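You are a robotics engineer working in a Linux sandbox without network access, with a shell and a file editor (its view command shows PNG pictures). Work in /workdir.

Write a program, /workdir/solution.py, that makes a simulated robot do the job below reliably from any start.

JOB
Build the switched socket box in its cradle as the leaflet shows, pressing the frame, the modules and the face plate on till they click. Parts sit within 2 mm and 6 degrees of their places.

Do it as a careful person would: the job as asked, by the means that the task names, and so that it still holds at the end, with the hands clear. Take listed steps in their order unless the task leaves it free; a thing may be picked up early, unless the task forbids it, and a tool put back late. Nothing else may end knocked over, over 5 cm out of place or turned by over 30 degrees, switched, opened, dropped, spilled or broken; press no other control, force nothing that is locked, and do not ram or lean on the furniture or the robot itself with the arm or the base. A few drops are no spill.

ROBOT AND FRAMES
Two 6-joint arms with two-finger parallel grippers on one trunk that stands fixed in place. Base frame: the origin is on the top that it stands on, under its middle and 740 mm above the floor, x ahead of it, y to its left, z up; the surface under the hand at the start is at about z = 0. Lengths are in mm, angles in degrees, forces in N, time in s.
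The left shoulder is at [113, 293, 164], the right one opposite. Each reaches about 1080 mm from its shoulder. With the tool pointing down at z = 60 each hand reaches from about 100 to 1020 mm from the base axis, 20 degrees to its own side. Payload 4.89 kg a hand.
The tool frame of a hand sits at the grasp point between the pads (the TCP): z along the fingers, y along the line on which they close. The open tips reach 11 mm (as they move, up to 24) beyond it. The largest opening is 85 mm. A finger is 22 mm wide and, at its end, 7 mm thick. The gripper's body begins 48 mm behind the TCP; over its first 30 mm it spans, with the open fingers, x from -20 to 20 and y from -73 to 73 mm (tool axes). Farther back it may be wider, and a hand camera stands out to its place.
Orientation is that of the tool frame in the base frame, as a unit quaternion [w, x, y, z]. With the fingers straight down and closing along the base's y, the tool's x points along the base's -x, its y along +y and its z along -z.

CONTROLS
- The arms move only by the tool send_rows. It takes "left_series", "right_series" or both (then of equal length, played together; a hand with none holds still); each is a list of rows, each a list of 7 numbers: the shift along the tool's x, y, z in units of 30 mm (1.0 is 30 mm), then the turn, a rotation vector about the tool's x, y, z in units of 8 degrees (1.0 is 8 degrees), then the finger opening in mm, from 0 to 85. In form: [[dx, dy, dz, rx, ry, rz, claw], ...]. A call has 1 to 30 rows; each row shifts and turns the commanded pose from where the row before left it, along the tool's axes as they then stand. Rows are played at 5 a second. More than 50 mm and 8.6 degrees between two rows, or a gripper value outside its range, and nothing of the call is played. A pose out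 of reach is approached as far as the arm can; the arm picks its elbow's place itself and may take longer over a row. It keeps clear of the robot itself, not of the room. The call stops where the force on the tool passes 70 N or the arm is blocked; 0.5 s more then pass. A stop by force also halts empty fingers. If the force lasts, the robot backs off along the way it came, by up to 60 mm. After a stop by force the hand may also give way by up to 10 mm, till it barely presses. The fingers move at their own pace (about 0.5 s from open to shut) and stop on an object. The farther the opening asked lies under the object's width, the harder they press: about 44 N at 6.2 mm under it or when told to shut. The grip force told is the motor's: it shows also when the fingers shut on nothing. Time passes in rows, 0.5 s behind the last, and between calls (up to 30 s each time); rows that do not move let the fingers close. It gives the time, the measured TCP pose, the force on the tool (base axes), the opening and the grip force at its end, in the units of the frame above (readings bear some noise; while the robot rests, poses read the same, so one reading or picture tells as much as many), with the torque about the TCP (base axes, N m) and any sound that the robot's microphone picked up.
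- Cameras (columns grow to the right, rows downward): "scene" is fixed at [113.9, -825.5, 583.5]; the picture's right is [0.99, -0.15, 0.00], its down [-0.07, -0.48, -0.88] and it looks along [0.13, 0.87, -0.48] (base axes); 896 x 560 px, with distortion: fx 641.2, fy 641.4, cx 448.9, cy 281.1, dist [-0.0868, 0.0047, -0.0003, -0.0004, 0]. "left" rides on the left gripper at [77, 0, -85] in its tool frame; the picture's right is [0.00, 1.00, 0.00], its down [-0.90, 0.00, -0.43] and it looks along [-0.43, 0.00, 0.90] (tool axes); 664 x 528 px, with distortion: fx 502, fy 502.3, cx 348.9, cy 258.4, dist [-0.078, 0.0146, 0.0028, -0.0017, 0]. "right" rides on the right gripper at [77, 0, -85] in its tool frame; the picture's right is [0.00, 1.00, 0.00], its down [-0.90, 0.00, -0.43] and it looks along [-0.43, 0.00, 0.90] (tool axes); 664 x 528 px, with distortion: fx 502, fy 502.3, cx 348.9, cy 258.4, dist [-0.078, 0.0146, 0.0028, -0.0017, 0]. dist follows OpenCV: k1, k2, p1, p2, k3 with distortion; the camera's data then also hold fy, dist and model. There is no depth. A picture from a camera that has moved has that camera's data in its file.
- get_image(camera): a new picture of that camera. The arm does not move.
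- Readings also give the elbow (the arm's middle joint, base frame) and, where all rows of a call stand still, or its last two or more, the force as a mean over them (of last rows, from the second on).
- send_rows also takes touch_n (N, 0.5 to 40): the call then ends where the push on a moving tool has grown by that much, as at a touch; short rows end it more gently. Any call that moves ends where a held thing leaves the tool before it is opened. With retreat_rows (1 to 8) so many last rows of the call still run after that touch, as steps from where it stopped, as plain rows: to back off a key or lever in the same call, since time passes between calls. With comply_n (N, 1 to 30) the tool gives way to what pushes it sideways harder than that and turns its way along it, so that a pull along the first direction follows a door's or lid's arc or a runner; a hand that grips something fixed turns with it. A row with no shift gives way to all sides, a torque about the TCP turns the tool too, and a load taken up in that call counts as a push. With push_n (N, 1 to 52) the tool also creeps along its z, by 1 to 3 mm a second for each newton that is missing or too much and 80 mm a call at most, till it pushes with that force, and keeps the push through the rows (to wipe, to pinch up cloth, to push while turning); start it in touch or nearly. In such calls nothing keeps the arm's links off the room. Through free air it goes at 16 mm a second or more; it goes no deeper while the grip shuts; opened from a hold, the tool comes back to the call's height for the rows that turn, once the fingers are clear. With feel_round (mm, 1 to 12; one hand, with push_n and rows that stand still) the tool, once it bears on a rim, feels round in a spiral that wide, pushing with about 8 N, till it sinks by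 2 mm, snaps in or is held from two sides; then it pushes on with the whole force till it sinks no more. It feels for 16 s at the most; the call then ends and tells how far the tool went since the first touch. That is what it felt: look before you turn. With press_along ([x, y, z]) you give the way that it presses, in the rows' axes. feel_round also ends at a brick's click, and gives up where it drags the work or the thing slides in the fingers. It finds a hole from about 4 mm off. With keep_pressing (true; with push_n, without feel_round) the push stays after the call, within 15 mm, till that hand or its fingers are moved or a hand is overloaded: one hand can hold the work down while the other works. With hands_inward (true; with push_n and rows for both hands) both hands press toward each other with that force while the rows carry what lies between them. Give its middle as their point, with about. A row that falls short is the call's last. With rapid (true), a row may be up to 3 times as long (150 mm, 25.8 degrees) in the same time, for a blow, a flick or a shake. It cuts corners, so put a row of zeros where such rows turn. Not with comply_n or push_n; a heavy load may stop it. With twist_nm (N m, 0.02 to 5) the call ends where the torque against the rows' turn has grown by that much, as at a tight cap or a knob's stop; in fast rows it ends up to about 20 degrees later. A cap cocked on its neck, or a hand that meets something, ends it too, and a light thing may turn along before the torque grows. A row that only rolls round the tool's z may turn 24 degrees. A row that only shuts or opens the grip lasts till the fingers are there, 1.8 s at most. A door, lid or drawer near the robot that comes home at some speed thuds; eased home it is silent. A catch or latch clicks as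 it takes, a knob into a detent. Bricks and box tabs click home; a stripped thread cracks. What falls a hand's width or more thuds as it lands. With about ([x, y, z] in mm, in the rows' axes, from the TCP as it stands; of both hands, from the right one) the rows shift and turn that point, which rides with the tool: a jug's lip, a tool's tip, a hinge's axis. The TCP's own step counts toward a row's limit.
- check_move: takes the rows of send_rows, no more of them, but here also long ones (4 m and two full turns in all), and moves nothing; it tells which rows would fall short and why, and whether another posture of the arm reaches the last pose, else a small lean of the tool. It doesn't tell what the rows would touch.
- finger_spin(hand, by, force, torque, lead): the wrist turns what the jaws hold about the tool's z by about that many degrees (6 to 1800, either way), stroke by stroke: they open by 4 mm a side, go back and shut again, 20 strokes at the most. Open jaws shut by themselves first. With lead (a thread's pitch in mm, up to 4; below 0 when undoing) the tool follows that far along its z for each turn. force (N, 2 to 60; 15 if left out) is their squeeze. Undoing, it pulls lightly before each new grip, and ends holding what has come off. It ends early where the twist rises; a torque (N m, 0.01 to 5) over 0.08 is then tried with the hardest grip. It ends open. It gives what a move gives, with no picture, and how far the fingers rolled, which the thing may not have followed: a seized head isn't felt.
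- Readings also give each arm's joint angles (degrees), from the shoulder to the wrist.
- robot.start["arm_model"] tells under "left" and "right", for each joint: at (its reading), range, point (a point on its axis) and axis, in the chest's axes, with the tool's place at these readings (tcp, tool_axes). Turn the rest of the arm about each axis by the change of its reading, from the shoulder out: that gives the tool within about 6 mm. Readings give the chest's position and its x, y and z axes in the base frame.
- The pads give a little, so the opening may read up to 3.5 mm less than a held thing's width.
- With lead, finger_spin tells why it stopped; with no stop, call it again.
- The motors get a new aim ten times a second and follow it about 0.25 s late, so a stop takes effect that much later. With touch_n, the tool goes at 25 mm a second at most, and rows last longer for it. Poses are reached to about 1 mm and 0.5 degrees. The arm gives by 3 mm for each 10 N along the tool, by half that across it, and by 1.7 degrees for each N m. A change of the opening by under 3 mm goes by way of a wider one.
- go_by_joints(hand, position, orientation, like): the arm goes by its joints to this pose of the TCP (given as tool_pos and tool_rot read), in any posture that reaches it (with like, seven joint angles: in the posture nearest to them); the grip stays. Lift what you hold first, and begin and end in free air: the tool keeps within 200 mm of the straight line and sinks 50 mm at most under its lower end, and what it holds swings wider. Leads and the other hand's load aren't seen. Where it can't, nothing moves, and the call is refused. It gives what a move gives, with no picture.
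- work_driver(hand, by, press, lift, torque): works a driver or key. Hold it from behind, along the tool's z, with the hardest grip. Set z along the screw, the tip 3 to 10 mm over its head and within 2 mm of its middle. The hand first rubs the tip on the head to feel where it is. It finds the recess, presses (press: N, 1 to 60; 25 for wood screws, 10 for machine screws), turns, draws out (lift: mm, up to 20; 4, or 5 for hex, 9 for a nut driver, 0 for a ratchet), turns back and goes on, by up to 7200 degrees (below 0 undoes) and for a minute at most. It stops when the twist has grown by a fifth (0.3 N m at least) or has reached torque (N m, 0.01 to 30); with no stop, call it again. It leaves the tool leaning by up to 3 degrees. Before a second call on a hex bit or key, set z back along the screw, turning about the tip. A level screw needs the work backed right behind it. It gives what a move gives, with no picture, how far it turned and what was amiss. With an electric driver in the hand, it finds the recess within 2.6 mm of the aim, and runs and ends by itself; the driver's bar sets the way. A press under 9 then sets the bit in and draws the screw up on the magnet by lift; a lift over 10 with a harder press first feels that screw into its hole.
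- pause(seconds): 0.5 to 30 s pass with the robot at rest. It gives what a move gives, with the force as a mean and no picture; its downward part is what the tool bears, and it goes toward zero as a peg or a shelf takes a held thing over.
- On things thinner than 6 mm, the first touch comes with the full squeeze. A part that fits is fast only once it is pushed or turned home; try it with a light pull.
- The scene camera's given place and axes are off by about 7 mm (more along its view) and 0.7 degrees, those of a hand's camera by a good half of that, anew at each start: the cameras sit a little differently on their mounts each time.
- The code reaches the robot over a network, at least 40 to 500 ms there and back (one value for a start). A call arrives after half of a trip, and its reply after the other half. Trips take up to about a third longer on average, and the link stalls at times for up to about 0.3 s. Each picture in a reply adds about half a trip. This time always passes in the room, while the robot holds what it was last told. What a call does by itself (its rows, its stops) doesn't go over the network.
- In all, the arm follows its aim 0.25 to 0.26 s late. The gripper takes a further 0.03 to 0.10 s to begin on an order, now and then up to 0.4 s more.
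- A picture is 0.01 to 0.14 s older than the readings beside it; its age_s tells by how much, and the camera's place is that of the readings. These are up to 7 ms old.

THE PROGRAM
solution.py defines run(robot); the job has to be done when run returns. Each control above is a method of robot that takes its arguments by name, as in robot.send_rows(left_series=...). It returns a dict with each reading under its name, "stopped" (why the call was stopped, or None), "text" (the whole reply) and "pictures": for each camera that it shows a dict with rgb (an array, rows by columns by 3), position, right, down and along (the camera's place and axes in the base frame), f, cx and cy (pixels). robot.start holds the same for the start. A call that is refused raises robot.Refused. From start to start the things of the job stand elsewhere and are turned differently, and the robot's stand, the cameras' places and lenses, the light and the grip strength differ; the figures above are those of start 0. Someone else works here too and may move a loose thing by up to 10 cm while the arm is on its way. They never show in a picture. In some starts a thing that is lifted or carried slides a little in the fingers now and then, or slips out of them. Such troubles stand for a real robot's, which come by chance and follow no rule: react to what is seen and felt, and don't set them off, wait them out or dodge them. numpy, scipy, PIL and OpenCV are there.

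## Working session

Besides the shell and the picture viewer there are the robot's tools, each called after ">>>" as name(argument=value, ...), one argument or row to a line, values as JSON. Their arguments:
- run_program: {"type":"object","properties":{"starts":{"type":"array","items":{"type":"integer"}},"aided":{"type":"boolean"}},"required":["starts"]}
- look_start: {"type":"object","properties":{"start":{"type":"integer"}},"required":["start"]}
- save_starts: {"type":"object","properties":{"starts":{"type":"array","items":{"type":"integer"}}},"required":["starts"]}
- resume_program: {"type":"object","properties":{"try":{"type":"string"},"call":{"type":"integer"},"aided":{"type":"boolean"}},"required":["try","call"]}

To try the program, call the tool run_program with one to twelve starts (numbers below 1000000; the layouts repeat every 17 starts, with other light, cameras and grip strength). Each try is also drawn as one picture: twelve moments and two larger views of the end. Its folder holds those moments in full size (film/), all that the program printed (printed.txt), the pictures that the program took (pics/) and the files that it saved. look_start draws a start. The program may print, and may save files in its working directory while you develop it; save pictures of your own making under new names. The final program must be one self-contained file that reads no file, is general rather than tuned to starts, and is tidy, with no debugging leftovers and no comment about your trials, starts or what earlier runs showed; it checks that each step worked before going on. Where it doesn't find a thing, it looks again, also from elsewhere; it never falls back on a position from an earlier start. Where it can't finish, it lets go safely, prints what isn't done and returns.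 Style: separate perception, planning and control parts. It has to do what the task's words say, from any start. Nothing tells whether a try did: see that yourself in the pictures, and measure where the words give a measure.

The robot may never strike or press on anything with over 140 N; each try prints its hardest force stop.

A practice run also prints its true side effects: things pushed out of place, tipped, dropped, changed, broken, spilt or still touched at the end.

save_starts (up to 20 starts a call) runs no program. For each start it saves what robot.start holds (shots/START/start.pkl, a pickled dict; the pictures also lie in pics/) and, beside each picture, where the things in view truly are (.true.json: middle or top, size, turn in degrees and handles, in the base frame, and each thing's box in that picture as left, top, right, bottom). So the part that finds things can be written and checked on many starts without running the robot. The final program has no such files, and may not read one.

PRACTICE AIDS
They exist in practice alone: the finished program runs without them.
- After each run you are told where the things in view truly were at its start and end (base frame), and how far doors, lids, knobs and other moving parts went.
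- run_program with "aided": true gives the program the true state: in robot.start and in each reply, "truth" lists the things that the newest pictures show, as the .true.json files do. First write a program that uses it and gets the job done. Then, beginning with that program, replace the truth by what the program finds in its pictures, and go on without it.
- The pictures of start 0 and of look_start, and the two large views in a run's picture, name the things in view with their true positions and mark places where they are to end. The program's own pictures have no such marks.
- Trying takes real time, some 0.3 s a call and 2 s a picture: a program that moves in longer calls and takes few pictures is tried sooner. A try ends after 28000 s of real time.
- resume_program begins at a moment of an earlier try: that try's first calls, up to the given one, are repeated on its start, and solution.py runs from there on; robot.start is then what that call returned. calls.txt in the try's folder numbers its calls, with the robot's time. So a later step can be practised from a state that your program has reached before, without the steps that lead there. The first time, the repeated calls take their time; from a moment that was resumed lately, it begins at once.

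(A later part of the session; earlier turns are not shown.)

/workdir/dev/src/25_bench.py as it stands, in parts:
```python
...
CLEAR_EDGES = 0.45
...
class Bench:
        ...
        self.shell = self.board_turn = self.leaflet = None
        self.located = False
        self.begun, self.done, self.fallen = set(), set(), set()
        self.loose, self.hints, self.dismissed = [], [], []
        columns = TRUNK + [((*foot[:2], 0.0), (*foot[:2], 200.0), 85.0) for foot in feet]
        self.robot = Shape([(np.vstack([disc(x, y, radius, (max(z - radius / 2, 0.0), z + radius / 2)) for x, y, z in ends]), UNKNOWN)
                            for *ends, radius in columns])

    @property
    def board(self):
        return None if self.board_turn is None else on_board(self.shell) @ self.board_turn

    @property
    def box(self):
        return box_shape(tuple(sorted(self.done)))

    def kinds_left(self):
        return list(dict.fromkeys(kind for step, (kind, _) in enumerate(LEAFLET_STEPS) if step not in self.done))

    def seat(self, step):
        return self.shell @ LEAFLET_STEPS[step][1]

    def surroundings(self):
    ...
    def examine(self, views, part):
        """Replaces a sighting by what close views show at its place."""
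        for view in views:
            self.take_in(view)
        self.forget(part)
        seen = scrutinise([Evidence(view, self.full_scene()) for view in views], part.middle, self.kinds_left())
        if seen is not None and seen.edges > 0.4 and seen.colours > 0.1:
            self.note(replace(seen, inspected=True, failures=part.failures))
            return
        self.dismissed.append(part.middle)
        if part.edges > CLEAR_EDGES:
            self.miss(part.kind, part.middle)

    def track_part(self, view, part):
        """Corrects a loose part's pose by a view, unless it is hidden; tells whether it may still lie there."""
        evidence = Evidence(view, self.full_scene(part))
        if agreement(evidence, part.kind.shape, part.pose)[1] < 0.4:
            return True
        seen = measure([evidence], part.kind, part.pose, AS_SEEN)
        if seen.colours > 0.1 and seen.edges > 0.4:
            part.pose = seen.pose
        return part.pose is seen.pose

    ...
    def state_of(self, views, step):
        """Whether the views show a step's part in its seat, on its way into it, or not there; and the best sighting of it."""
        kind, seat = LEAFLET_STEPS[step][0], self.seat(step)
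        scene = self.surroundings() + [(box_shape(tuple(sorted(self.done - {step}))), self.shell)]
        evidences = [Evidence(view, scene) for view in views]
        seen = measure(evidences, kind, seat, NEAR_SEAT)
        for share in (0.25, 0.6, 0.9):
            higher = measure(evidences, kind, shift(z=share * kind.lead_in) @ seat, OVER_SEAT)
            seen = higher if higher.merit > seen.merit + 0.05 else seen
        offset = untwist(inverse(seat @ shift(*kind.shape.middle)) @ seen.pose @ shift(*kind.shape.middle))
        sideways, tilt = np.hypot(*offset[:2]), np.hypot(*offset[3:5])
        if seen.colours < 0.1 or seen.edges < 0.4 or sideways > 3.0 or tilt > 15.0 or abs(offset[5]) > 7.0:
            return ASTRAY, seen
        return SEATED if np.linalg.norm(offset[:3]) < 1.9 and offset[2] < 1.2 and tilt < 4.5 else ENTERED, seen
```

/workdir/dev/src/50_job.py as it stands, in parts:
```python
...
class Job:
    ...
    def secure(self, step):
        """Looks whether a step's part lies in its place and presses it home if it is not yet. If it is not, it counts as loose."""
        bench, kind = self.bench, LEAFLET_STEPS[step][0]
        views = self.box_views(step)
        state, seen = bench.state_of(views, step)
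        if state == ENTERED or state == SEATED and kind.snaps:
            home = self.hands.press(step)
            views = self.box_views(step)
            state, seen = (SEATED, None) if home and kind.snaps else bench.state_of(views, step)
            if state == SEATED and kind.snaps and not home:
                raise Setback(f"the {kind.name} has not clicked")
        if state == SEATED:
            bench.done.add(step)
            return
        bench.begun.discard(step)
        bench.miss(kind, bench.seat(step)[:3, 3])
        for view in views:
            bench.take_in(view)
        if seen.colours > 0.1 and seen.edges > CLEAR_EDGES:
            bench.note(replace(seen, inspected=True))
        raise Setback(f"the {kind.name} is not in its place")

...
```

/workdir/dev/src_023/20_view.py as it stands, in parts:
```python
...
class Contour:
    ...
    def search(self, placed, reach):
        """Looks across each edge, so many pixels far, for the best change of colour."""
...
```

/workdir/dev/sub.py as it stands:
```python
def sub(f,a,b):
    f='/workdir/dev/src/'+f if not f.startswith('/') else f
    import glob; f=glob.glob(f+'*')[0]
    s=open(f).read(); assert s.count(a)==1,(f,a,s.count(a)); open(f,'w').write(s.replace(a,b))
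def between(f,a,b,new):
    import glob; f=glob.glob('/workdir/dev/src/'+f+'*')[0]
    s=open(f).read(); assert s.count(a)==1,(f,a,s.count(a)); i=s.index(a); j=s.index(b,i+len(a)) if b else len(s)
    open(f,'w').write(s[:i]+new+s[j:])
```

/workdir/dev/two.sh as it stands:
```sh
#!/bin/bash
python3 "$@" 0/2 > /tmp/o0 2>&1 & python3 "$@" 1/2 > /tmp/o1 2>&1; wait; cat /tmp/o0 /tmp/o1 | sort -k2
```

```bash
cd /workdir/dev; for r in 303 304 1006; do grep -B14 -A6 SETBACK ../runs/026_start$r/log.txt | grep -v "no way" | cut -c1-200 | head -50; echo ------; done
```

```text
 238   406     shell V238 q0.58 P[286.4 -25.6   9.1] z[ 0. -0.  1.] h-89.7
 240   408      hold V240 q0.75/0.78 in tool [ 3.  -0.2 29.4] pitch0.6 h-89.9 TRUE  err[0.6 0.4 0.6] yaw-90 tilt1
 240   408      shell V240 q0.62 P[286.5 -25.7   9.1] z[ 0. -0.  1.] h-89.6
 240   408     lined [-0.1  0.4 20.8  0.2  0.1 -0.3]
 241   411      ! stopped in row 7 (right hand): the force on the tool changed by as much as was asked; the  [] [286.7, 11.2, 83.3] [-0.6, -0.8, -0.2] 40.1
 242   414      ! stopped in row 13 (right hand): the force on the tool changed by as much as was asked; the ['heard: snap'] [286.4, 10.8, 71.5] [0.3, 0.8, 1.4] 40.1
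 242   414   let_go 8.0
 244   418    inserted True
 244   418  fetch 7
 244   418   inspect <outlet [ 206. -320.   13.] t0 c0.83 e0.73 s1.0>
 251   435      examined [V248 V251] <outlet [ 206. -320.   14.] t0 c0.85 e0.75 s1.0 I>h137.7 TRUE  err[0.  0.2 0.5] yaw138 tilt0
 251   435   pick <outlet [ 206. -320.   14.] t0 c0.85 e0.75 s1.0 I> G(w40 g47 a0 [-10.   0.  28.] rest[0. 0. 1.])
 255   445      part V255 True [<outlet [ 206. -320.   14.] t0 c0.71 e0.81 s1.0>] h137.7 TRUE  err[ 0.5 -0.4  0.2] yaw138 tilt0
 256   448       ! stopped in row 7 (right hand): the force on the tool changed by as much as was asked; the  [] [215.0, -326.4, 29.7] [0.3, 0.2, 0.1] 47.2
 256   448  SETBACK Setback('the fingers met something at the outlet')
 257   450  fetch 7
 257   450   inspect <outlet [ 206. -320.   14.] t0 c0.85 e0.75 s1.0>
 263   461      examined [V260 V263] <outlet [ 206. -320.   14.] t0 c0.85 e0.76 s1.0 I>h137.6 TRUE  err[-0.   0.   0.1] yaw138 tilt0
 263   461   pick <outlet [ 206. -320.   14.] t0 c0.85 e0.76 s1.0 I> G(w40 g54 a0 [-18.   0.  29.] rest[0. 0. 1.])
 266   471      part V266 True [<outlet [ 206. -320.   14.] t0 c0.80 e0.88 s1.0>] h137.3 TRUE  err[ 0.2 -0.3  0.2] yaw138 tilt0
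 271   478      hold V271 q0.82/0.83 in tool [-3.1 -0.2 24.1] pitch56.3 h137.5 TRUE  err[-0.2 -0.6  1.3] yaw138 tilt0
------
 184   275     hold V184 q0.70/0.70 in tool [-0.8  0.1 19.1] pitch-0.0 h-89.4 TRUE  err[-0.6 -0.2 -0.2] yaw-90 tilt0
 184   275     shell V184 q0.81 P[234.3  25.2   8.9] z[0. 0. 1.] h-89.4
 186   277      hold V186 q0.57/0.57 in tool [-0.8  0.1 19.1] pitch-0.0 h-89.4 TRUE  err[-0.4 -0.2  0.1] yaw-90 tilt0
 186   277      shell V186 q0.78 P[234.5  25.1   9. ] z[0. 0. 1.] h-89.4
 190   282     lined [ 0.6  0.4  9.2  0.1  0.1 -0.1]
 191   284      ! stopped in row 7 (right hand): the force on the tool changed by as much as was asked; the  ['heard: snap'] [235.0, 24.0, 61.9] [0.3, -0.3, 0.0] 52.9
 192   285      ! stopped in row 6 (right hand): the force on the tool changed by as much as was asked; the  [] [235.3, 24.3, 61.8] [-1.1, -0.5, 1.3] 52.9
 192   285   let_go 8.0
 194   288    inserted True
 194   288  fetch 4
 194   288   inspect <switch [314.  56.  24.] t0 c0.75 e0.73 s1.0>
 200   293      examined [V197 V200] <switch [311.  55.  24.] t0 c0.83 e0.78 s1.0 I>h95.5 TRUE  err[0.1 0.1 0.2] yaw95 tilt0
 200   293   pick <switch [311.  55.  24.] t0 c0.83 e0.78 s1.0 I> G(w40 g54 a0 [ 2. -0. 43.])
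 203   301      part V203 False [<switch [310.  55.  24.] t0 c-0.97 e0.03 s1.0>] h95.5 TRUE green terminal block!! err[74.1 30.1  4.2] yaw-90 tilt0
 203   301  SETBACK Setback('the switch no longer lies where it was seen')
 203   301  fetch 4
 203   301   inspect <switch [311.  55.  24.] t0 c0.83 e0.78 s1.0>
 209   306      examined [V206 V209]
 209   306   inspect <switch [308. -28.  24.] t0 c0.87 e0.99 s0.9>
 215   314      examined [V212 V215] <switch [307. -27.  24.] t0 c0.85 e0.80 s1.0 I>h85.3 TRUE  err[ 0.3 -0.4  0.2] yaw85 tilt0
 215   314   pick <switch [307. -27.  24.] t0 c0.85 e0.80 s1.0 I> G(w40 g54 a0 [ 2. -0. 43.])
------
 214   327   lay_down P[ 0.   0.  -0.2] z[0. 0. 1.] h0.0
 217   331      hold V217 q0.87/0.87 in tool [ 8.6 -0.  19.6] pitch0.4 h19.9 TRUE  err[ 0.3 -0.2 -0.2] yaw-160 tilt1
 218   334       ! stopped in row 10 (right hand): the force on the tool changed by as much as was asked; the [] [388.3, -114.7, 43.7] [-0.8, 0.7, -0.3] 40.0
 218   334    let_go 16.0
 220   337   inspect <switch [ 380. -120.   24.] t0 c0.50 e0.50 s1.0>
 226   341      examined [V223 V226] <switch [ 379. -118.   25.] t0 c0.85 e0.79 s1.0 I>h19.8 TRUE  err[-0.2 -0.   0.6] yaw-160 tilt0
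 226   341   pick <switch [ 379. -118.   25.] t0 c0.85 e0.79 s1.0 I> G(w40 g54 a0 [ 2.  0. 43.])
 229   348      part V229 True [<switch [ 379. -118.   24.] t1 c0.89 e0.85 s1.0>] h19.6 TRUE  err[-0.   0.2  0.4] yaw-160 tilt0
 235   355      hold V235 q0.87/0.85 in tool [ 2.6 -0.  27.6] pitch0.4 h19.6 TRUE  err[0.9 0.6 0. ] yaw-160 tilt0
 235   355     picked True right 40.1
 235   355  insert 5
 238   360     hold V238 q0.75/0.75 in tool [ 2.6  0.  27.7] pitch0.4 h-89.9 TRUE  err[-0.2 -1.  -0.5] yaw90 tilt1
 238   360     shell V238 q0.66 P[284.6 -76.9   9.1] z[0. 0. 1.] h-89.6
 239   363       ! stopped in row 5 (right hand): the held thing left the tool; the commanded pose is now the [] [286.1, -91.0, 93.2] [-1.2, -0.4, -0.1] 28.1
 239   363  SETBACK Setback('the switch has slipped out of the fingers')
 240   364  secure 5
 246   368     shell V246 q0.52 P[284.6 -76.9   9.3] z[-0.  0.  1.] h-89.8
 246   368     state 5 [V243 V246] ASTRAY <switch [289. -89.  47.] t4 c0.15 e0.21 s0.9> <switch [287. -89.  52.] t25 c0.50 e0.63 s1.0> [  1.7  -4.   10.4 -25.2  -2.7   0.8] TRUE  err[ 0.  -0.8  0.2] y
 246   368  SETBACK Setback('the switch is not in its place')
 246   368  fetch 5
 246   368   pick <switch [287. -89.  52.] t25 c0.50 e0.63 s1.0 I> G(w40 g54 a0 [ 6.  0. 44.])
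 249   376      part V249 True [<switch [287. -89.  52.] t26 c0.66 e0.79 s1.0>] h-88.9 TRUE  err[-0.  -0.6  0.2] yaw90 tilt26
 254   383      hold V254 q0.49/0.62 in tool [ 0.3  0.1 30.4] pitch8.5 h-89.5 TRUE  err[-0.4 -0.6 -0.4] yaw90 tilt25
 254   383     picked True right 39.7
 254   383  insert 5
------
```

```bash
cd /workdir/dev; (time ./two.sh ev1.py 02 false) > /tmp/ev1f.txt 2>&1; wc -l /tmp/ev1f.txt; python3 - <<'EOF'
import re
rows=[]
for l in open('/tmp/ev1f.txt'):
    m=re.search(r'c(-?[\d.]+) e([\d.]+)',l)
    if m and float(m.group(2))>0.33: print(l.strip())
EOF
tail -4 /tmp/ev1f.txt
```

```text
70 /tmp/ev1f.txt
BAD 021_start138 [554, 557] [318.  36.  23.] None terminal block t1 c0.51 e0.71
BAD 021_start141 [334, 337] [277. 164.  18.] None cord entry t1 c0.71 e0.79
BAD 021_start141 [349, 352] [277. 161.  18.] None cord entry t2 c0.73 e0.75
BAD 024_start223 [561, 564] [ 110. -120.    8.] None face plate t180 c0.65 e0.78

real	1m25.541s
user	2m28.902s
sys	0m1.888s
```

```bash
cd /workdir/dev; python3 - <<'EOF'
from sub import *
sub('22','''    @property
    def clarity(self):''','''    @property
    def borne_out(self):
        """Whether the edges fit, and do so the better the less the colours tell."""
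        return self.edges > 0.4 and self.colours + self.edges > 0.5

    @property
    def clarity(self):''')
sub('25','if seen is not None and seen.edges > 0.4 and seen.colours > 0.1:','if seen is not None and seen.borne_out:')
sub('25','''        if seen.colours > 0.1 and seen.edges > 0.4:
            part.pose = seen.pose
        return part.pose is seen.pose''','''        if seen.borne_out:
            part.pose = seen.pose
        return seen.borne_out''')
sub('25','if seen.colours < 0.1 or seen.edges < 0.4 or sideways','if not seen.borne_out or sideways')
sub('50','if seen.colours > 0.1 and seen.edges > CLEAR_EDGES:','if seen.borne_out and seen.edges > CLEAR_EDGES:')
EOF
cat src/35_grasp.py; cd ../runs; for d in $(ls -d 0*); do n=$(grep -c "plate has slipped\|frame has slipped" $d/printed.txt); [ $n -gt 0 ] && echo $d $n $(tail -1 $d/printed.txt); done | grep -v "^02[34]" | head -40; ls -d 0* | cut -c1-3 | uniq -c | tr '\n' ' '
```

```text
# ======================================================================================
# Planning: grasps and places
# ======================================================================================

APPROACH = 26.0
RELEASE_GAP = 8.0
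ROOMY = [(14.0, 0.0), (7.0, 0.0)]       # how much wider than a part the fingers open, and how far off its middle they come in
TIGHT = [(7.0, 2.0), (7.0, -2.0), (4.5, 0.0), (4.5, 1.0), (4.5, -1.0)]
SLIDING_STEP = np.array([2.5, 2.5, 7.5])


@dataclass
class Grasp:
    """A way to take hold of a part."""
    pose: np.ndarray            # the tool's pose in the part's frame
    width: float                # the part's width between the pads
    gape: float = 0.0           # the opening on the way to it
    aside: float = 0.0          # how far off the part's middle the open fingers stand
    flip: float = 0.0           # the turn about its own z with which the part is to go into its seat
    rest: np.ndarray = None     # or the way in which it is to be laid down


def load_spheres(hold):
    shape = hold.kind.shape
    points = apply(hold.pose, np.vstack([shape.sample(60)[0], box(*zip(shape.low, shape.high))]))
    return np.c_[points, np.full(len(points), 1.0)]


def can_work(space, tool, openings, room):
    """Whether the hand can come to a pose along its z and has this much room there at each of these openings."""
    for back in (0.0, 12.0, APPROACH, 45.0):
        stage = tool @ shift(z=-back)
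        if space.arm_room(stage, max(openings)) < (6.5 if back >= APPROACH else 3.0):
            return False
        if min(space.finger_room(stage, opening) for opening in openings) < room:
            return False
    return True


def with_gape(space, placed, grasp, gapes=ROOMY):
    """The grasp with the first of some openings that has room round a part at a pose, or None."""
    for extra, aside in gapes:
        if can_work(space, placed @ grasp.pose @ shift(y=aside), (grasp.width, grasp.width + extra), 0.7):
            return replace(grasp, gape=grasp.width + extra, aside=aside)
    return None


def joint_way(space, start, end):
    angles = [space.kinematics.joints(tool) for tool in (start, end)]
    return np.inf if angles[1] is None else 0.0 if angles[0] is None else float(np.abs(angles[1] - angles[0]).sum())


def fitting_grasps(space, part, step, seat, near):
    """Grasps by which a part can be picked up and put into a step's seat, the best first."""
    kind, space = part.kind, space.without(part)
    width, top = 2 * kind.grip_zone[:, 1].max(), kind.grip_zone[:, 2].max()
    outward = np.sign(LEAFLET_STEPS[step][1][0, 3])
    slides = [2.5 * outward] if kind in MODULES else [0.0, 0.3 * kind.shape.half[0], -0.3 * kind.shape.half[0]]
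    for slide, tilt in itertools.product(slides, (0.0, 10.0, -10.0)):
        options = []
        for hand_flip, flip in itertools.product((0.0, 180.0), repeat=2):
            rise = top - kind.grip_depth + 11.0 * np.sin(np.radians(abs(tilt)))
            in_seat = shift(slide, 0.0, rise) @ turn("y", tilt) @ turn("z", hand_flip) @ TOOL_DOWN @ shift(z=-tip_depth(width))
            grasp = Grasp(turn("z", flip) @ in_seat, width, flip=flip)
            pick, place = part.pose @ grasp.pose, seat @ in_seat
            cost = joint_way(space, near, pick) + joint_way(space, pick, place) + 200.0 * (outward * in_seat[0, 0] > 0.0)
            options.append((cost, place, grasp))
        for _, place, grasp in sorted(options, key=lambda option: option[0]):
            if can_work(space, place, (width, width + RELEASE_GAP), 0.0) and (grasp := with_gape(space, part.pose, grasp)):
                yield grasp


def pressing_poses(space, step, seat, near):
    """The tool's poses with the finger tips on a step's part in its seat."""
    kind = LEAFLET_STEPS[step][0]
    top = shift(z=kind.shape.high[2])
    tools = [seat @ top @ turn("z", flip) @ TOOL_DOWN @ shift(z=-tip_depth(kind.press_opening)) for flip in (0.0, 180.0)]
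    tools = [tool for tool in tools if space.arm_room(tool, kind.press_opening) > 3.0]
    return sorted(tools, key=lambda tool: joint_way(space, near, tool))


def rolls(kind, placed):
    """The axes across which a part can be held, each with a way to lay it down as it lies or nearer to upright, the best first."""
    options = []
    for axis, rest in itertools.product((1, 0, 2), kind.ways_to_lie):
        level = abs(placed[2, axis]) < 0.6 and abs(rest[2, axis]) < 0.15
        farthest = 125.0 if rest[2, 2] > placed[2, 2] + 0.5 else 60.0
        if level and kind.shape.half[axis] < 35.0 and angle_between(rest[2, :3], placed[2, :3]) < farthest:
            options.append((axis, rest))
    return sorted(options, key=lambda option: -round(option[1][2, 2]))


def pinches(shape, axes):
    """Places for the finger tips in a frame whose y is the closing line, with the width held and the area touched at each."""
    points, areas, materials = shape.skin
    points, areas = apply(inverse(axes), points), areas @ axes[:3, 1]
    nearest = points[np.abs(points[:, 0]) < 15.0, 2].min()
    tips = np.array([(x, 0.0, nearest + depth) for x in range(-12, 13, 3) for depth in range(3, 23)])
    reaches, touched = [], []
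    for sign in (1.0, -1.0):
        face = sign * areas > 0.1
        inside = np.minimum(11.0 - np.abs(points[face, 0] - tips[:, :1]), tips[:, 2:] - points[face, 2])
        heights = np.where(inside > -2.0, sign * points[face, 1], -100.0)
        reaches.append(heights.max(axis=1))
        worth = np.where(materials[face] == RED, -1000.0, sign * areas[face])
        touched.append(((inside > 0.0) & (heights > reaches[-1][:, None] - 0.4)) @ worth)
    tips[:, 1] = (reaches[0] - reaches[1]) / 2
    return tips, reaches[0] + reaches[1], np.minimum(*touched)


def grasps_across(kind, placed, axis, rest):
    """Grasps across one of a part's axes that keep the hand off the surface as it lies now and as it is to lie, firmest first."""
    direction, options = np.eye(3)[axis], []
    lying = [shift(z=-apply(placed, kind.shape.corners)[:, 2].min()) @ placed, rest]
    downs = [unit(-way[2, :3] * (1.0 - direction)) for way in lying]
    for tilt in np.arange(-56.0, 57.0, 7.0):
        along = twist(np.r_[0.0, 0.0, 0.0, tilt * direction])[:3, :3] @ unit(downs[0] + downs[1])
        if max(angle_between(along, down) for down in downs) > 67.0:
            continue
        axes = pose(np.array([np.cross(direction, along), direction, along]).T, kind.shape.middle)
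        tips, widths, areas = pinches(kind.shape, axes)
        corners = np.array([apply(way @ axes, tips + (x, 0.0, 0.0))[:, 2] for way in lying for x in (-11.0, 11.0)])
        usable = (areas > 10.0) & (corners.min(axis=0) > 1.3)
        for slide in np.unique(tips[:, 0]):
            for i, flip in itertools.product(np.flatnonzero(usable & (tips[:, 0] == slide))[::-4], (0.0, 180.0)):
                tool = axes @ shift(*tips[i]) @ turn("z", flip) @ shift(z=-tip_depth(widths[i]))
                if min(lowest(way @ tool, HAND_SPHERES) for way in lying) > 6.0:
                    merit = 50.0 * np.log(min(areas[i], 200.0)) - abs(tilt) - abs(slide)
                    options.append((merit, Grasp(tool, round(widths[i], 1), rest=rest)))
    return [grasp for _, grasp in sorted(options, key=lambda option: -option[0])]


def free_spots(bench, kind, near):
    """Level places with room for a part and the fingers; first those close to the box, on the side of a point."""
    cell, scene = 5.0, bench.full_scene(edges=0.0)
    ground = np.dstack(np.meshgrid(np.arange(-10.0, 520.0, cell), np.arange(-480.0, 481.0, cell)))
    levels = level_under(scene, ground.reshape(-1, 2)).reshape(ground.shape[:2]).astype(np.float32)
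    reach = cv2.getStructuringElement(cv2.MORPH_ELLIPSE, (2 * int((np.hypot(*kind.shape.half[:2]) + 25.0) / cell) + 1,) * 2)
    highest = cv2.dilate(levels, reach, borderValue=100.0)
    free = (highest - cv2.erode(levels, reach) < 1.0) & (highest < BOARD_THICKNESS + 2.0) & (np.linalg.norm(ground, axis=2) > 160.0)
    spots = np.dstack([ground, levels])[::6, ::6][free[::6, ::6]]
    return spots[np.argsort(np.linalg.norm(spots - (near + 2.0 * bench.shell[:3, 3]) / 3.0, axis=1))]


def resting_places(space, spots, hold, rest, tool):
    """Poses at free spots in which a part held like this can be laid down and be taken up again, the nearest first."""
    next_grasps = [grasp for roll in rolls(hold.kind, rest)[:1] for grasp in grasps_across(hold.kind, rest, *roll)[:16]]
    for spot in spots[:25]:
        places = [shift(*spot) @ turn("z", yaw) @ rest for yaw in range(0, 360, 20)]
        for place in sorted(places, key=lambda place: joint_way(space, tool, place @ inverse(hold.pose))):
            if can_work(space, shift(z=2.0) @ place @ inverse(hold.pose), (hold.width, hold.width + 2 * RELEASE_GAP), 0.5):
                if any(with_gape(space, place, grasp) for grasp in next_grasps):
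                    yield place


def rolling_grasps(space, bench, part):
    """Grasps by which a part can be moved to a free spot and, if it does not stand, be rolled nearer to upright."""
    space, spots = space.without(part), free_spots(bench, part.kind, part.middle)
    for gapes, (axis, rest) in itertools.product((ROOMY, TIGHT), rolls(part.kind, part.pose)):
        free = (with_gape(space, part.pose, grasp, gapes) for grasp in grasps_across(part.kind, part.pose, axis, rest))
        for grasp in itertools.islice(filter(None, free), 12):
            hold = Hold(part.kind, inverse(grasp.pose), grasp.width)
            if next(resting_places(space, spots, hold, rest, part.pose @ grasp.pose), None) is not None:
                yield grasp


def finger_rests(space, part):
    """Tool poses with the shut finger tips on top of a part: for each turn of the hand the one nearest to its middle."""
    points = apply(part.pose, part.kind.shape.sample(500)[0])
    top = points[points[:, 2] > points[:, 2].max() - 1.5]
    offsets, yaws = sorted(itertools.product(range(-12, 13, 2), repeat=2), key=np.linalg.norm), list(range(0, 360, 30))
    for offset in offsets:
        for yaw in list(yaws):
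            tips = shift(*top.mean(axis=0)[:2] + offset, top[:, 2].max()) @ turn("z", yaw) @ TOOL_DOWN
            tool = tips @ shift(z=-tip_depth(0.0))
            if np.all(np.abs(apply(inverse(tips), top)[:, :2]) < (10.0, 6.0), axis=1).mean() > 0.15 and can_work(space, tool, (0.0,), 1.0):
                yaws.remove(yaw)
                yield tool


def foot_spheres(part):
    """Small spheres along the rim of a part's underside."""
    points, areas, _ = part.kind.shape.skin
    points, normals = apply(part.pose, points), unit(areas) @ part.pose[:3, :3].T
    rim = (points[:, 2] < points[:, 2].min() + 3.0) & (np.abs(normals[:, 2]) < 0.7)
    return np.c_[(points - 1.2 * normals)[rim, :2], np.tile((points[:, 2].min() + 2.0, 1.2), (rim.sum(), 1))]


def sliding_moves(space, part, tool):
    """The moves, each from the start, by which the finger tips best slide a part to where there is room to take hold of it."""
    grasps = [grasp for roll in rolls(part.kind, part.pose) for grasp in grasps_across(part.kind, part.pose, *roll)]
    grasps = [grasp for grasp in grasps if angle_between((part.pose @ grasp.pose)[:3, 2], -UP) < 8.0]
    grasps, foot, pivot = grasps[::2 * (len(grasps) // 20) + 1], foot_spheres(part), part.middle
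    steps = [(step, np.linalg.norm(step * SLIDING_STEP * (1.0, 1.0, 0.25))) for step in itertools.product((-1, 0, 1), repeat=3)]
    queue, ways, best = [(0.0, (0, 0, 0), None)], {None: []}, (200.0, [])
    while grasps and queue and queue[0][0] < best[0] and len(ways) < 8000:
        cost, node, before = heapq.heappop(queue)
        if node in ways:
            continue
        x, y, yaw = node * SLIDING_STEP
        move = shift(*pivot) @ shift(x, y) @ turn("z", yaw) @ shift(*-pivot)
        ways[node] = ways[before] + [move]
        if space.finger_room(move @ tool, 0.0) < 1.0 or space.kinematics.joints(move @ tool) is None:
            continue
        rubbing = max(-space.room(carried(move, foot)), 0.0)
        room = max(space.finger_room(move @ part.pose @ grasp.pose, grasp.width + 4.5) for grasp in grasps)
        total = cost + 8.0 * max(4.0 - room, 0.0) + 20.0 * rubbing
        if room > 1.0 and before is not None and total < best[0]:
            best = (total, ways[node])
        for step, length in steps:
            heapq.heappush(queue, (cost + length * (1.0 + 5.0 * rubbing), tuple(a + b for a, b in zip(node, step)), node))
    return best[1]


def sliding_paths(space, part):
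    """Paths of the tool that slide a part out of close quarters."""
    space = space.without(part)
    for tool in itertools.islice(finger_rests(space, part), 4):
        path = [move @ tool for move in sliding_moves(space, part, tool)]
        if path and all(space.arm_room(stage, 0.0) > 3.0 for stage in path):
            yield path
017_start110 1 The socket box is built.
022_start116 1 Not fitted: terminal block, frame, switch, switch, outlet, outlet, face plate.
022_start210 1 The socket box is built.
022_start214 1 The socket box is built.
022_start220 1 The socket box is built.
025_start1006 1 The socket box is built.
      1 002       1 003       1 004       1 005       1 006       2 007       1 008       9 009       1 010       2 011       1 012      12 013       1 014       1 015       2 016      12 017      12 018       1 019       1 020      12 021      12 022      10 023       8 024      12 025      12 026 
```

```bash
cd /workdir/dev; cat src/30_kin.py src/40_control.py
```

```text
# ======================================================================================
# Planning: the arms' reach and clearance
# ======================================================================================

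TRAVEL_HEIGHT = 44.0
BETWEEN_ARMS = 16.0


def tip_depth(opening):
    """How far the finger tips reach beyond the tool's grasp point."""
    return float(np.interp(opening, (0, 10, 20, 30, 40, 50, 60, 70, 85), (24.1, 24.3, 24.0, 23.4, 22.4, 20.9, 18.8, 16.1, 10.5)))


def beads(capsules, spacing=30.0):
    """Spheres (x, y, z, radius) strung along capsules (start, end, radius)."""
    rows = []
    for start, end, radius in capsules:
        start, end = np.asarray(start, float), np.asarray(end, float)
        shares = np.linspace(0.0, 1.0, int(np.linalg.norm(end - start) / spacing) + 2)[:, None]
        rows.append(np.c_[start + shares * (end - start), np.full(len(shares), radius)])
    return np.vstack(rows)


def sphere_gap(first, second):
    return float((cdist(first[:, :3], second[:, :3]) - first[:, 3:] - second[:, 3]).min())


def carried(frame, spheres):
    return np.c_[apply(frame, spheres[:, :3]), spheres[:, 3]]


def lowest(frame, spheres):
    return (apply(frame, spheres[:, :3])[:, 2] - spheres[:, 3]).min()


@lru_cache(maxsize=64)
def finger_spheres(opening):
    """The two fingers in the tool frame."""
    rows = []
    for x, rise in itertools.product((-8.0, -4.0, 0.0, 4.0, 8.0), (3.0, 7.0, 11.0, 16.0, 22.0, 28.0, 34.0)):
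        rows.append((x, 3.2, rise, 3.2))
    for x, rise in itertools.product((-4.0, 0.0, 4.0), (8.5, 13.0, 17.5, 22.0, 26.5, 31.0)):
        rows.append((x, 9.4 if rise < 25.0 else 11.0, rise, 4.0))
    for x in (-10.0, 0.0, 10.0):
        rows += [(x, 11.0, 44.0, 10.0), (x, 22.0, 54.0, 10.0)]
    finger = np.array(rows)
    finger[:, 1] += opening / 2
    finger[:, 2] = tip_depth(opening) - finger[:, 2]
    return np.vstack([finger, finger * (1, -1, 1, 1)])


HAND_SPHERES = beads([((0, -54, -62), (0, 54, -62), 21.0), ((0, 0, -95), (0, 0, -140), 42.0),
                      ((77, -6, -96), (77, 6, -96), 24.0), ((40, 0, -125), (85, 0, -108), 20.0),
                      ((-55, 0, -110), (-55, 0, -125), 25.0)], 15.0)


def hand_spheres(tool, opening):
    return carried(tool, np.vstack([finger_spheres(opening), HAND_SPHERES]))


class Kinematics:
    """One six-joint arm with the elbow up and the wrist over the tool, worked out as if it were the right one."""

    LIMITS = np.array([[-165.0, 165.0], [-70.0, 100.0], [12.0, 155.0], [-60.0, 265.0], [25.0, 155.0], [-170.0, 170.0]])

    def __init__(self, model, chest):
        self.mirror = np.diag([1.0, -np.sign(model["point"][0][1]), 1.0, 1.0])
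        points = apply(self.mirror, np.array(model["point"]) + chest)
        tcp = apply(self.mirror, np.array(model["tcp"]) + chest)
        self.base = points[0]
        across = unit(points[1] - self.base)
        self.shoulder_offset, self.elbow_offset, self.wrist_offset = ((points[i] - self.base) @ across for i in (1, 3, 6))
        self.upper_arm = np.linalg.norm(np.cross(points[3] - points[1], across))
        self.forearm = np.linalg.norm(points[4] - points[3])
        fingers = unit(tcp - points[6])
        self.wrist = np.linalg.norm(np.cross(points[6] - points[5], fingers))
        self.hand = (tcp - points[5]) @ fingers
        self.foot = apply(self.mirror, self.base)
        side, inner = self.shoulder_offset, self.elbow_offset
        links = [((0, 0, 0, -self.base[2]), (0, 0, 0, 0), 78.0, 7),
                 ((0, 0, 0, 0), (0, 0, side + 15, 0), 68.0, 6),
                 ((0, 0, side, 0), (1, 0, side, 0), 52.0, 13),
                 ((1, 0, side + 15, 0), (1, 0, inner, 0), 62.0, 6),
                 ((1, 0, inner, 0), (2, 0, inner, 0), 44.0, 13),
                 ((2, 0, inner - 20, 0), (2, 0, self.wrist_offset, 0), 45.0, 6),
                 ((3, -self.wrist - 20, 0, 0), (3, 0, 0, 0), 45.0, 5),
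                 ((3, 0, 0, 20), (3, 0, 0, -100), 45.0, 5)]
        ends = np.array([end for link in links for end in link[:2]], float)
        self.link_frames, self.link_ends = ends[:, 0].astype(int), np.c_[ends[:, 1:], np.ones(len(ends))]
        self.link_index = np.repeat(np.arange(len(links)), [link[3] for link in links])
        self.link_radii = np.array([link[2] for link in links])[self.link_index]
        shares = np.concatenate([np.linspace(0.0, 1.0, link[3]) for link in links])[:, None]
        picks = np.eye(len(ends))
        self.link_weights = (1.0 - shares) * picks[2 * self.link_index] + shares * picks[2 * self.link_index + 1]

    def joints(self, tool):
        """The joint angles that reach a pose, or None."""
        tool = self.mirror @ tool @ self.mirror
        centre = tool[:3, 3] - self.hand * tool[:3, 2] - self.base
        radius = np.hypot(*centre[:2])
        if radius < self.wrist_offset + 20.0:
            return None
        pan = heading(centre) - np.degrees(np.arcsin(self.wrist_offset / radius))
        local = turn("z", -pan)[:3, :3]
        axes, centre = local @ tool[:3, :3], local @ centre
        link = unit(np.cross(axes[:, 2], (0.0, 1.0, 0.0)))
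        out, _, high = centre - self.wrist * link
        cosine = (out ** 2 + high ** 2 - self.upper_arm ** 2 - self.forearm ** 2) / (2 * self.upper_arm * self.forearm)
        if abs(cosine) > 1.0:
            return None
        elbow = np.arccos(cosine)
        lift = np.arctan2(out, high) - np.arctan2(self.forearm * np.sin(elbow), self.upper_arm + self.forearm * cosine)
        pitch = np.arctan2(-link[2], link[0])
        angles = np.r_[pan, np.degrees([lift, elbow, lift + elbow - pitch, np.arccos(axes[1, 2]),
                                        np.arctan2(link @ axes[:, 1], -link @ axes[:, 0])])]
        inside = np.all(angles >= self.LIMITS[:, 0]) and np.all(angles <= self.LIMITS[:, 1])
        return angles if inside else None

    def forward(self, angles):
        """The tool's pose and spheres along the links at these joint angles."""
        pan, lift, elbow, wrist, tilt, roll = angles
        base = shift(*self.base) @ turn("z", pan)
        upper = base @ turn("y", lift) @ shift(z=self.upper_arm)
        fore = upper @ turn("y", elbow) @ shift(z=self.forearm)
        centre = fore @ turn("y", -wrist) @ shift(self.wrist, self.wrist_offset) @ turn("x", 90.0 - tilt)
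        tool = centre @ turn("z", -roll) @ TOOL_DOWN @ shift(z=self.hand)
        frames = self.mirror @ np.array([base, upper, fore, centre])
        ends = np.einsum("nij,nj->ni", frames[self.link_frames], self.link_ends)[:, :3]
        return self.mirror @ tool @ self.mirror, np.c_[self.link_weights @ ends, self.link_radii]


@dataclass
class Block:
    """A box that the hands must keep out of."""
    pose: np.ndarray
    half: np.ndarray
    owner: object = None


def blocks_of(shape, placed, owner=None):
    spans = [(points.min(axis=0), points.max(axis=0)) for points, _ in shape.solids]
    return [Block(placed @ shift(*(low + high) / 2), (high - low) / 2, owner) for low, high in spans]


def bench_blocks(bench):
    """The obstacles on the bench. What lies behind the leaflet, or far out before it is found, counts as a wall."""
    if bench.leaflet is None:
        return [Block(shift(1100.0), np.array([500.0, 2000.0, 2000.0])), Block(shift(880.0), np.array([500.0, 2000.0, 270.0]))]
    blocks = [Block(shift(apply(bench.leaflet, (190.0, 0.0, 0.0))[0] + 500.0), np.array([500.0, 2000.0, 2000.0])),
              Block(bench.leaflet @ turn("y", 29.0) @ shift(56.0, 0.0, 152.0), np.array([60.0, 218.0, 160.0]))]
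    for shape, placed in ((BOARD, bench.board), (bench.box, bench.shell)):
        blocks += [] if placed is None else blocks_of(shape, placed)
    for step in bench.begun - bench.done:
        kind = LEAFLET_STEPS[step][0]
        blocks.append(Block(bench.seat(step) @ shift(*kind.shape.middle), kind.shape.half + kind.lead_in * UP))
    parts = [part for part in bench.loose if part.edges > CLEAR_EDGES or not bench.on_box(part)]
    return blocks + [block for part in parts for block in blocks_of(part.kind.shape, part.pose, part)]


class Space:
    """What one arm has to keep clear of: the table, blocks on it, the trunk and the other arm."""

    def __init__(self, kinematics, blocks, robot_spheres, leeway=0.0):
        self.kinematics, self.blocks, self.robot_spheres, self.leeway = kinematics, blocks, robot_spheres, leeway
        self.frames = np.array([inverse(block.pose) for block in blocks]).reshape(-1, 4, 4)
        self.halves = np.array([block.half for block in blocks]).reshape(-1, 3)

    def without(self, owner):
        return Space(self.kinematics, [block for block in self.blocks if block.owner is not owner], self.robot_spheres)

    def eased(self):
        """The same space with hardly a margin to the robot itself."""
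        return Space(self.kinematics, self.blocks, self.robot_spheres, BETWEEN_ARMS)

    def room(self, spheres):
        """The least distance of spheres from the table and the blocks, up to 40 mm."""
        least = min((spheres[:, 2] - spheres[:, 3]).min(), 40.0)
        middle = spheres[:, :3].mean(axis=0)
        extent = (np.linalg.norm(spheres[:, :3] - middle, axis=1) + spheres[:, 3]).max()
        near = (np.abs(self.frames[:, :3, :3] @ middle + self.frames[:, :3, 3]) - self.halves).max(axis=1) < extent + 40.0
        if near.any():
            local = spheres[:, :3] @ self.frames[near, :3, :3].transpose(0, 2, 1) + self.frames[near, None, :3, 3]
            outside = np.abs(local) - self.halves[near, None]
            distances = np.linalg.norm(np.maximum(outside, 0.0), axis=2) + np.minimum(outside.max(axis=2), 0.0)
            least = min(least, (distances - spheres[:, 3]).min())
        return float(least)

    def finger_room(self, tool, opening):
        return self.room(carried(tool, finger_spheres(opening)))

    def arm_room(self, tool, opening):
        """The least distance of the hand's body and the wrist from the bench, and of the arm from the robot; below 0 if out of reach."""
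        angles = self.kinematics.joints(tool)
        if angles is None:
            return -100.0
        links, index = self.kinematics.forward(angles)[1], self.kinematics.link_index
        body = np.vstack([carried(tool, HAND_SPHERES), links[index >= 5]])
        hand = np.vstack([body, carried(tool, finger_spheres(opening)[::3])])
        to_robot = min(sphere_gap(np.vstack([hand, links[index >= 2]]), self.robot_spheres), sphere_gap(hand, links[index < 3]) - BETWEEN_ARMS)
        return min(self.room(body), to_robot + self.leeway)

    def allows(self, tool, opening, load=None, margin=6.0):
        """Whether the arm, the fingers and a load (spheres in the tool frame) keep a margin at a pose."""
        if self.arm_room(tool, opening) < min(margin, 6.0) or self.finger_room(tool, opening) < margin:
            return False
        return load is None or self.room(carried(tool, load)) >= margin


def subdivide(waypoints, step, angle):
    """The poses after the first, with more put in so that none lies farther than a step from the last."""
    path = []
    for start, end in zip(waypoints, waypoints[1:]):
        distance, turning = gap(start, end)
        count = int(np.ceil(max(distance / step, turning / angle) - 1e-6))
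        path += [blend(start, end, (i + 1) / count) for i in range(count)]
    return path


def crossing(kinematics, start, end, around):
    """Poses from start to end, straight or around the arm's foot, turning the way that the joints allow."""
    first, last = kinematics.joints(start), kinematics.joints(end)
    if first is None or last is None:
        return None
    count = int(np.ceil(max(gap(start, end)[0] / 40.0, np.abs(last - first).max() / 7.0, 1.0)))
    ends = [tool[:3, 3] - kinematics.foot for tool in (start, end)]
    path = []
    for share in np.linspace(0.0, 1.0, count + 1):
        offset = ends[0] + share * (ends[1] - ends[0])
        if around:
            radius = np.interp(share, (0, 1), [np.hypot(*point[:2]) for point in ends])
            bearing = np.radians(np.interp(share, (0, 1), [heading(point) for point in ends]))
            offset[:2] = radius * np.cos(bearing), radius * np.sin(bearing)
        path.append(pose(kinematics.forward(first + share * (last - first))[0][:3, :3], kinematics.foot + offset))
    return path


def drawn_in(kinematics, tool):
    """The pose at the same height and bearing, close to the arm's foot, with the fingers straight down."""
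    offset = (tool[:3, 3] - kinematics.foot) * (1.0, 1.0, 0.0)
    upright = turned_in_place(tool, swing(tool[:3, 2], -UP))
    return shift(*(unit(offset) * 330.0 - offset)) @ upright


def routes(space, start, goal, opening, load=None, margin=8.0):
    """Free ways from start to goal, the lowest first: up, across and down."""
    kinematics = space.kinematics

    def free(path):
        stages = subdivide(path, 12.0 if min(tool[2, 3] for tool in path) < 140.0 else 30.0, 8.0)
        middle = [tool for tool in stages if min(gap(tool, start)[0], gap(tool, goal)[0]) > 14.0]
        return all(space.allows(tool, opening, load, margin) for i in (3, 1, 2, 0) for tool in middle[i::4])

    hanging = hand_spheres(np.eye(4), opening) if load is None else np.vstack([hand_spheres(np.eye(4), opening), load])
    low = max(min(start[2, 3], goal[2, 3]), *(tool[2, 3] - lowest(tool, hanging) + TRAVEL_HEIGHT + margin for tool in (start, goal)))
    for inward, rise, around in itertools.product((False, True), (0.0, 20.0, 45.0, 90.0, 150.0, 230.0), (False, True)):
        lifted = [shift(z=max(low + rise - tool[2, 3], 0.0)) @ tool for tool in (start, goal)]
        ends = [drawn_in(kinematics, tool) for tool in lifted] if inward else lifted
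        across = crossing(kinematics, *ends, around)
        if across is not None and min(lowest(tool, hanging) for tool in across) > TRAVEL_HEIGHT:
            stretches = [across, [start, lifted[0], ends[0]], [ends[1], lifted[1], goal]]
            if all(free(stretch) for stretch in stretches):
                yield stretches[1] + across + stretches[2]


def viewpoint(target, distance, yaw, lean, mount):
    """The tool pose whose camera looks at a point, leaning from straight down toward the heading yaw."""
    camera = turn("z", yaw) @ turn("y", angle_between(mount[:3, 2], UP) - lean) @ TOOL_DOWN @ mount
    return pose(camera[:3, :3], np.asarray(target) - distance * camera[:3, 2]) @ inverse(mount)


def in_sight(scene, origin, points, slack):
    """How many of the points, or what lies within a slack before them, can be seen from an origin."""
    return (cast(scene, origin, unit(points - origin))[0] > np.linalg.norm(points - origin, axis=1) - slack).sum()


def viewpoints(space, scene, target, distance, leans, mount, near, yaws):
    """Free tool poses that show a spot as well as from above, by the order of the leans and then by the wrist's way from a pose."""
    here, points = space.kinematics.joints(near), target + box(5.0, 5.0, 0.0)
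    from_above = in_sight(scene, target + 80.0 * UP, points, 1.0)
    for lean in leans:
        tools = [viewpoint(target, distance, yaw, lean, mount) for yaw in yaws]
        angles = [space.kinematics.joints(tool) for tool in tools]
        ways = [np.inf if end is None else np.abs(end - (end if here is None else here)).sum() for end in angles]
        for tool in (tools[i] for i in np.argsort(ways)):
            origin = (tool @ mount)[:3, 3]
            if space.allows(tool, 85.0, margin=9.0) and in_sight(scene, origin, points, 45.0) and in_sight(scene, origin, points, 1.0) >= from_above:
                yield tool


# ======================================================================================
# Control: one arm
# ======================================================================================

class Setback(Exception):
    """Something went wrong that may be tried again."""


class Arm:
    """One arm: keeps track of its aim and its readings, moves it and takes its pictures."""

    def __init__(self, robot, side):
        self.robot, self.side = robot, side
        self.kinematics = Kinematics(robot.start["arm_model"][side], np.array(robot.start["chest position"]))
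        self.snaps = 0
        self.read(robot.start)
        self.aim, self.claw = self.tool, 85.0
        self.mount, self.calibrated = inverse(self.tool) @ stated_pose(robot.start["pictures"][side]), False

    def read(self, reply):
        w, x, y, z = reply[self.side + "_tool_rot"]
        self.tool = pose(Rotation.from_quat((x, y, z, w)).as_matrix(), reply[self.side + "_tool_pos"])
        self.joints = np.delete(reply[self.side + "_joint angles"], 2)
        self.opening = reply[self.side + "_opening"]
        self.force = np.array(reply[self.side + "_contact_force"])
        self.stopped = reply["stopped"]
        self.snaps += any("snap" in line or "click" in line for line in reply["text"].splitlines() if line.startswith("heard"))

    def rows(self, path):
        steps = [untwist(inverse(start) @ end) for start, end in zip([self.aim] + path, path)]
        return [[*map(float, step[:3] / 30.0), *map(float, step[3:] / 8.0), float(self.claw)] for step in steps]

    def follow(self, waypoints, step=45.0, rest=1, **options):
        """Moves through the waypoints and rests some rows; tells whether the last one was reached."""
        path = subdivide([self.aim, *waypoints], step, 8.0)
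        path += [(path or [self.aim])[-1]] * rest
        for first in range(0, len(path), 30):
            stretch = path[first:first + 30]
            self.read(self.robot.send_rows(**{self.side + "_series": self.rows(stretch)}, **options))
            distance, angle = gap(self.tool, stretch[-1])
            if self.stopped or distance > 14.0 or angle > 4.0:
                nearest = min([self.aim] + subdivide([self.aim] + stretch, 0.5, 0.5), key=lambda aim: sum(gap(aim, self.tool)))
                self.aim = nearest if gap(nearest, self.tool)[0] < 4.0 else self.tool
                return False
            self.aim = stretch[-1]
        return True

    def go(self, goal, **options):
        """Moves straight to a pose by the way that the readings show to be left."""
        return self.follow([goal @ inverse(self.tool) @ self.aim], **options)

    def settle(self, goal, slack=0.55, **options):
        """Moves straight to a pose and corrects till the hand stands there; tells whether nothing stopped it."""
        for _ in range(4):
            if np.all(np.abs(untwist(inverse(goal) @ self.tool)) < slack * np.array([1.0, 1.0, 1.4, 0.7, 0.7, 0.7])):
                break
            if not self.go(goal, **options):
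                return False
        return True

    def lift(self, height, **options):
        return self.follow([shift(z=height) @ self.aim], **options)

    def go_back(self, waypoints):
        """Returns to the first of the waypoints from where the hand was stopped between them."""
        path = subdivide(waypoints, 20.0, 4.0)
        reached = min(range(len(path)), key=lambda i: sum(gap(path[i], self.tool)), default=0)
        self.follow(path[:reached][::-1] + waypoints[:1])

    def feel_for_opening(self):
        """Presses down lightly and feels round in a small spiral till the held part sinks in."""
        rows, down = self.rows([self.aim] * 5), [*map(float, -self.aim[2, :3])]
        self.read(self.robot.send_rows(**{self.side + "_series": rows}, push_n=10.0, feel_round=2.5, press_along=down))
        self.aim = self.tool

    def can_follow(self, waypoints):
        """Asks the robot whether it can go through the waypoints."""
        path = subdivide([self.aim, *waypoints], 200.0, 30.0) or [self.aim]
        path = [path[i] for i in np.linspace(0, len(path) - 1, min(len(path), 30)).round().astype(int)]
        return "fall short" not in self.robot.check_move(**{self.side + "_series": self.rows(path)})["text"]

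    def set_claw(self, opening):
        self.claw = float(np.clip(opening, 0.0, 85.0))
        self.follow([], rest=3)

    def look(self):
        return View(self.robot.get_image(camera=self.side)["pictures"][self.side], self.tool, self.mount, self.opening)
```

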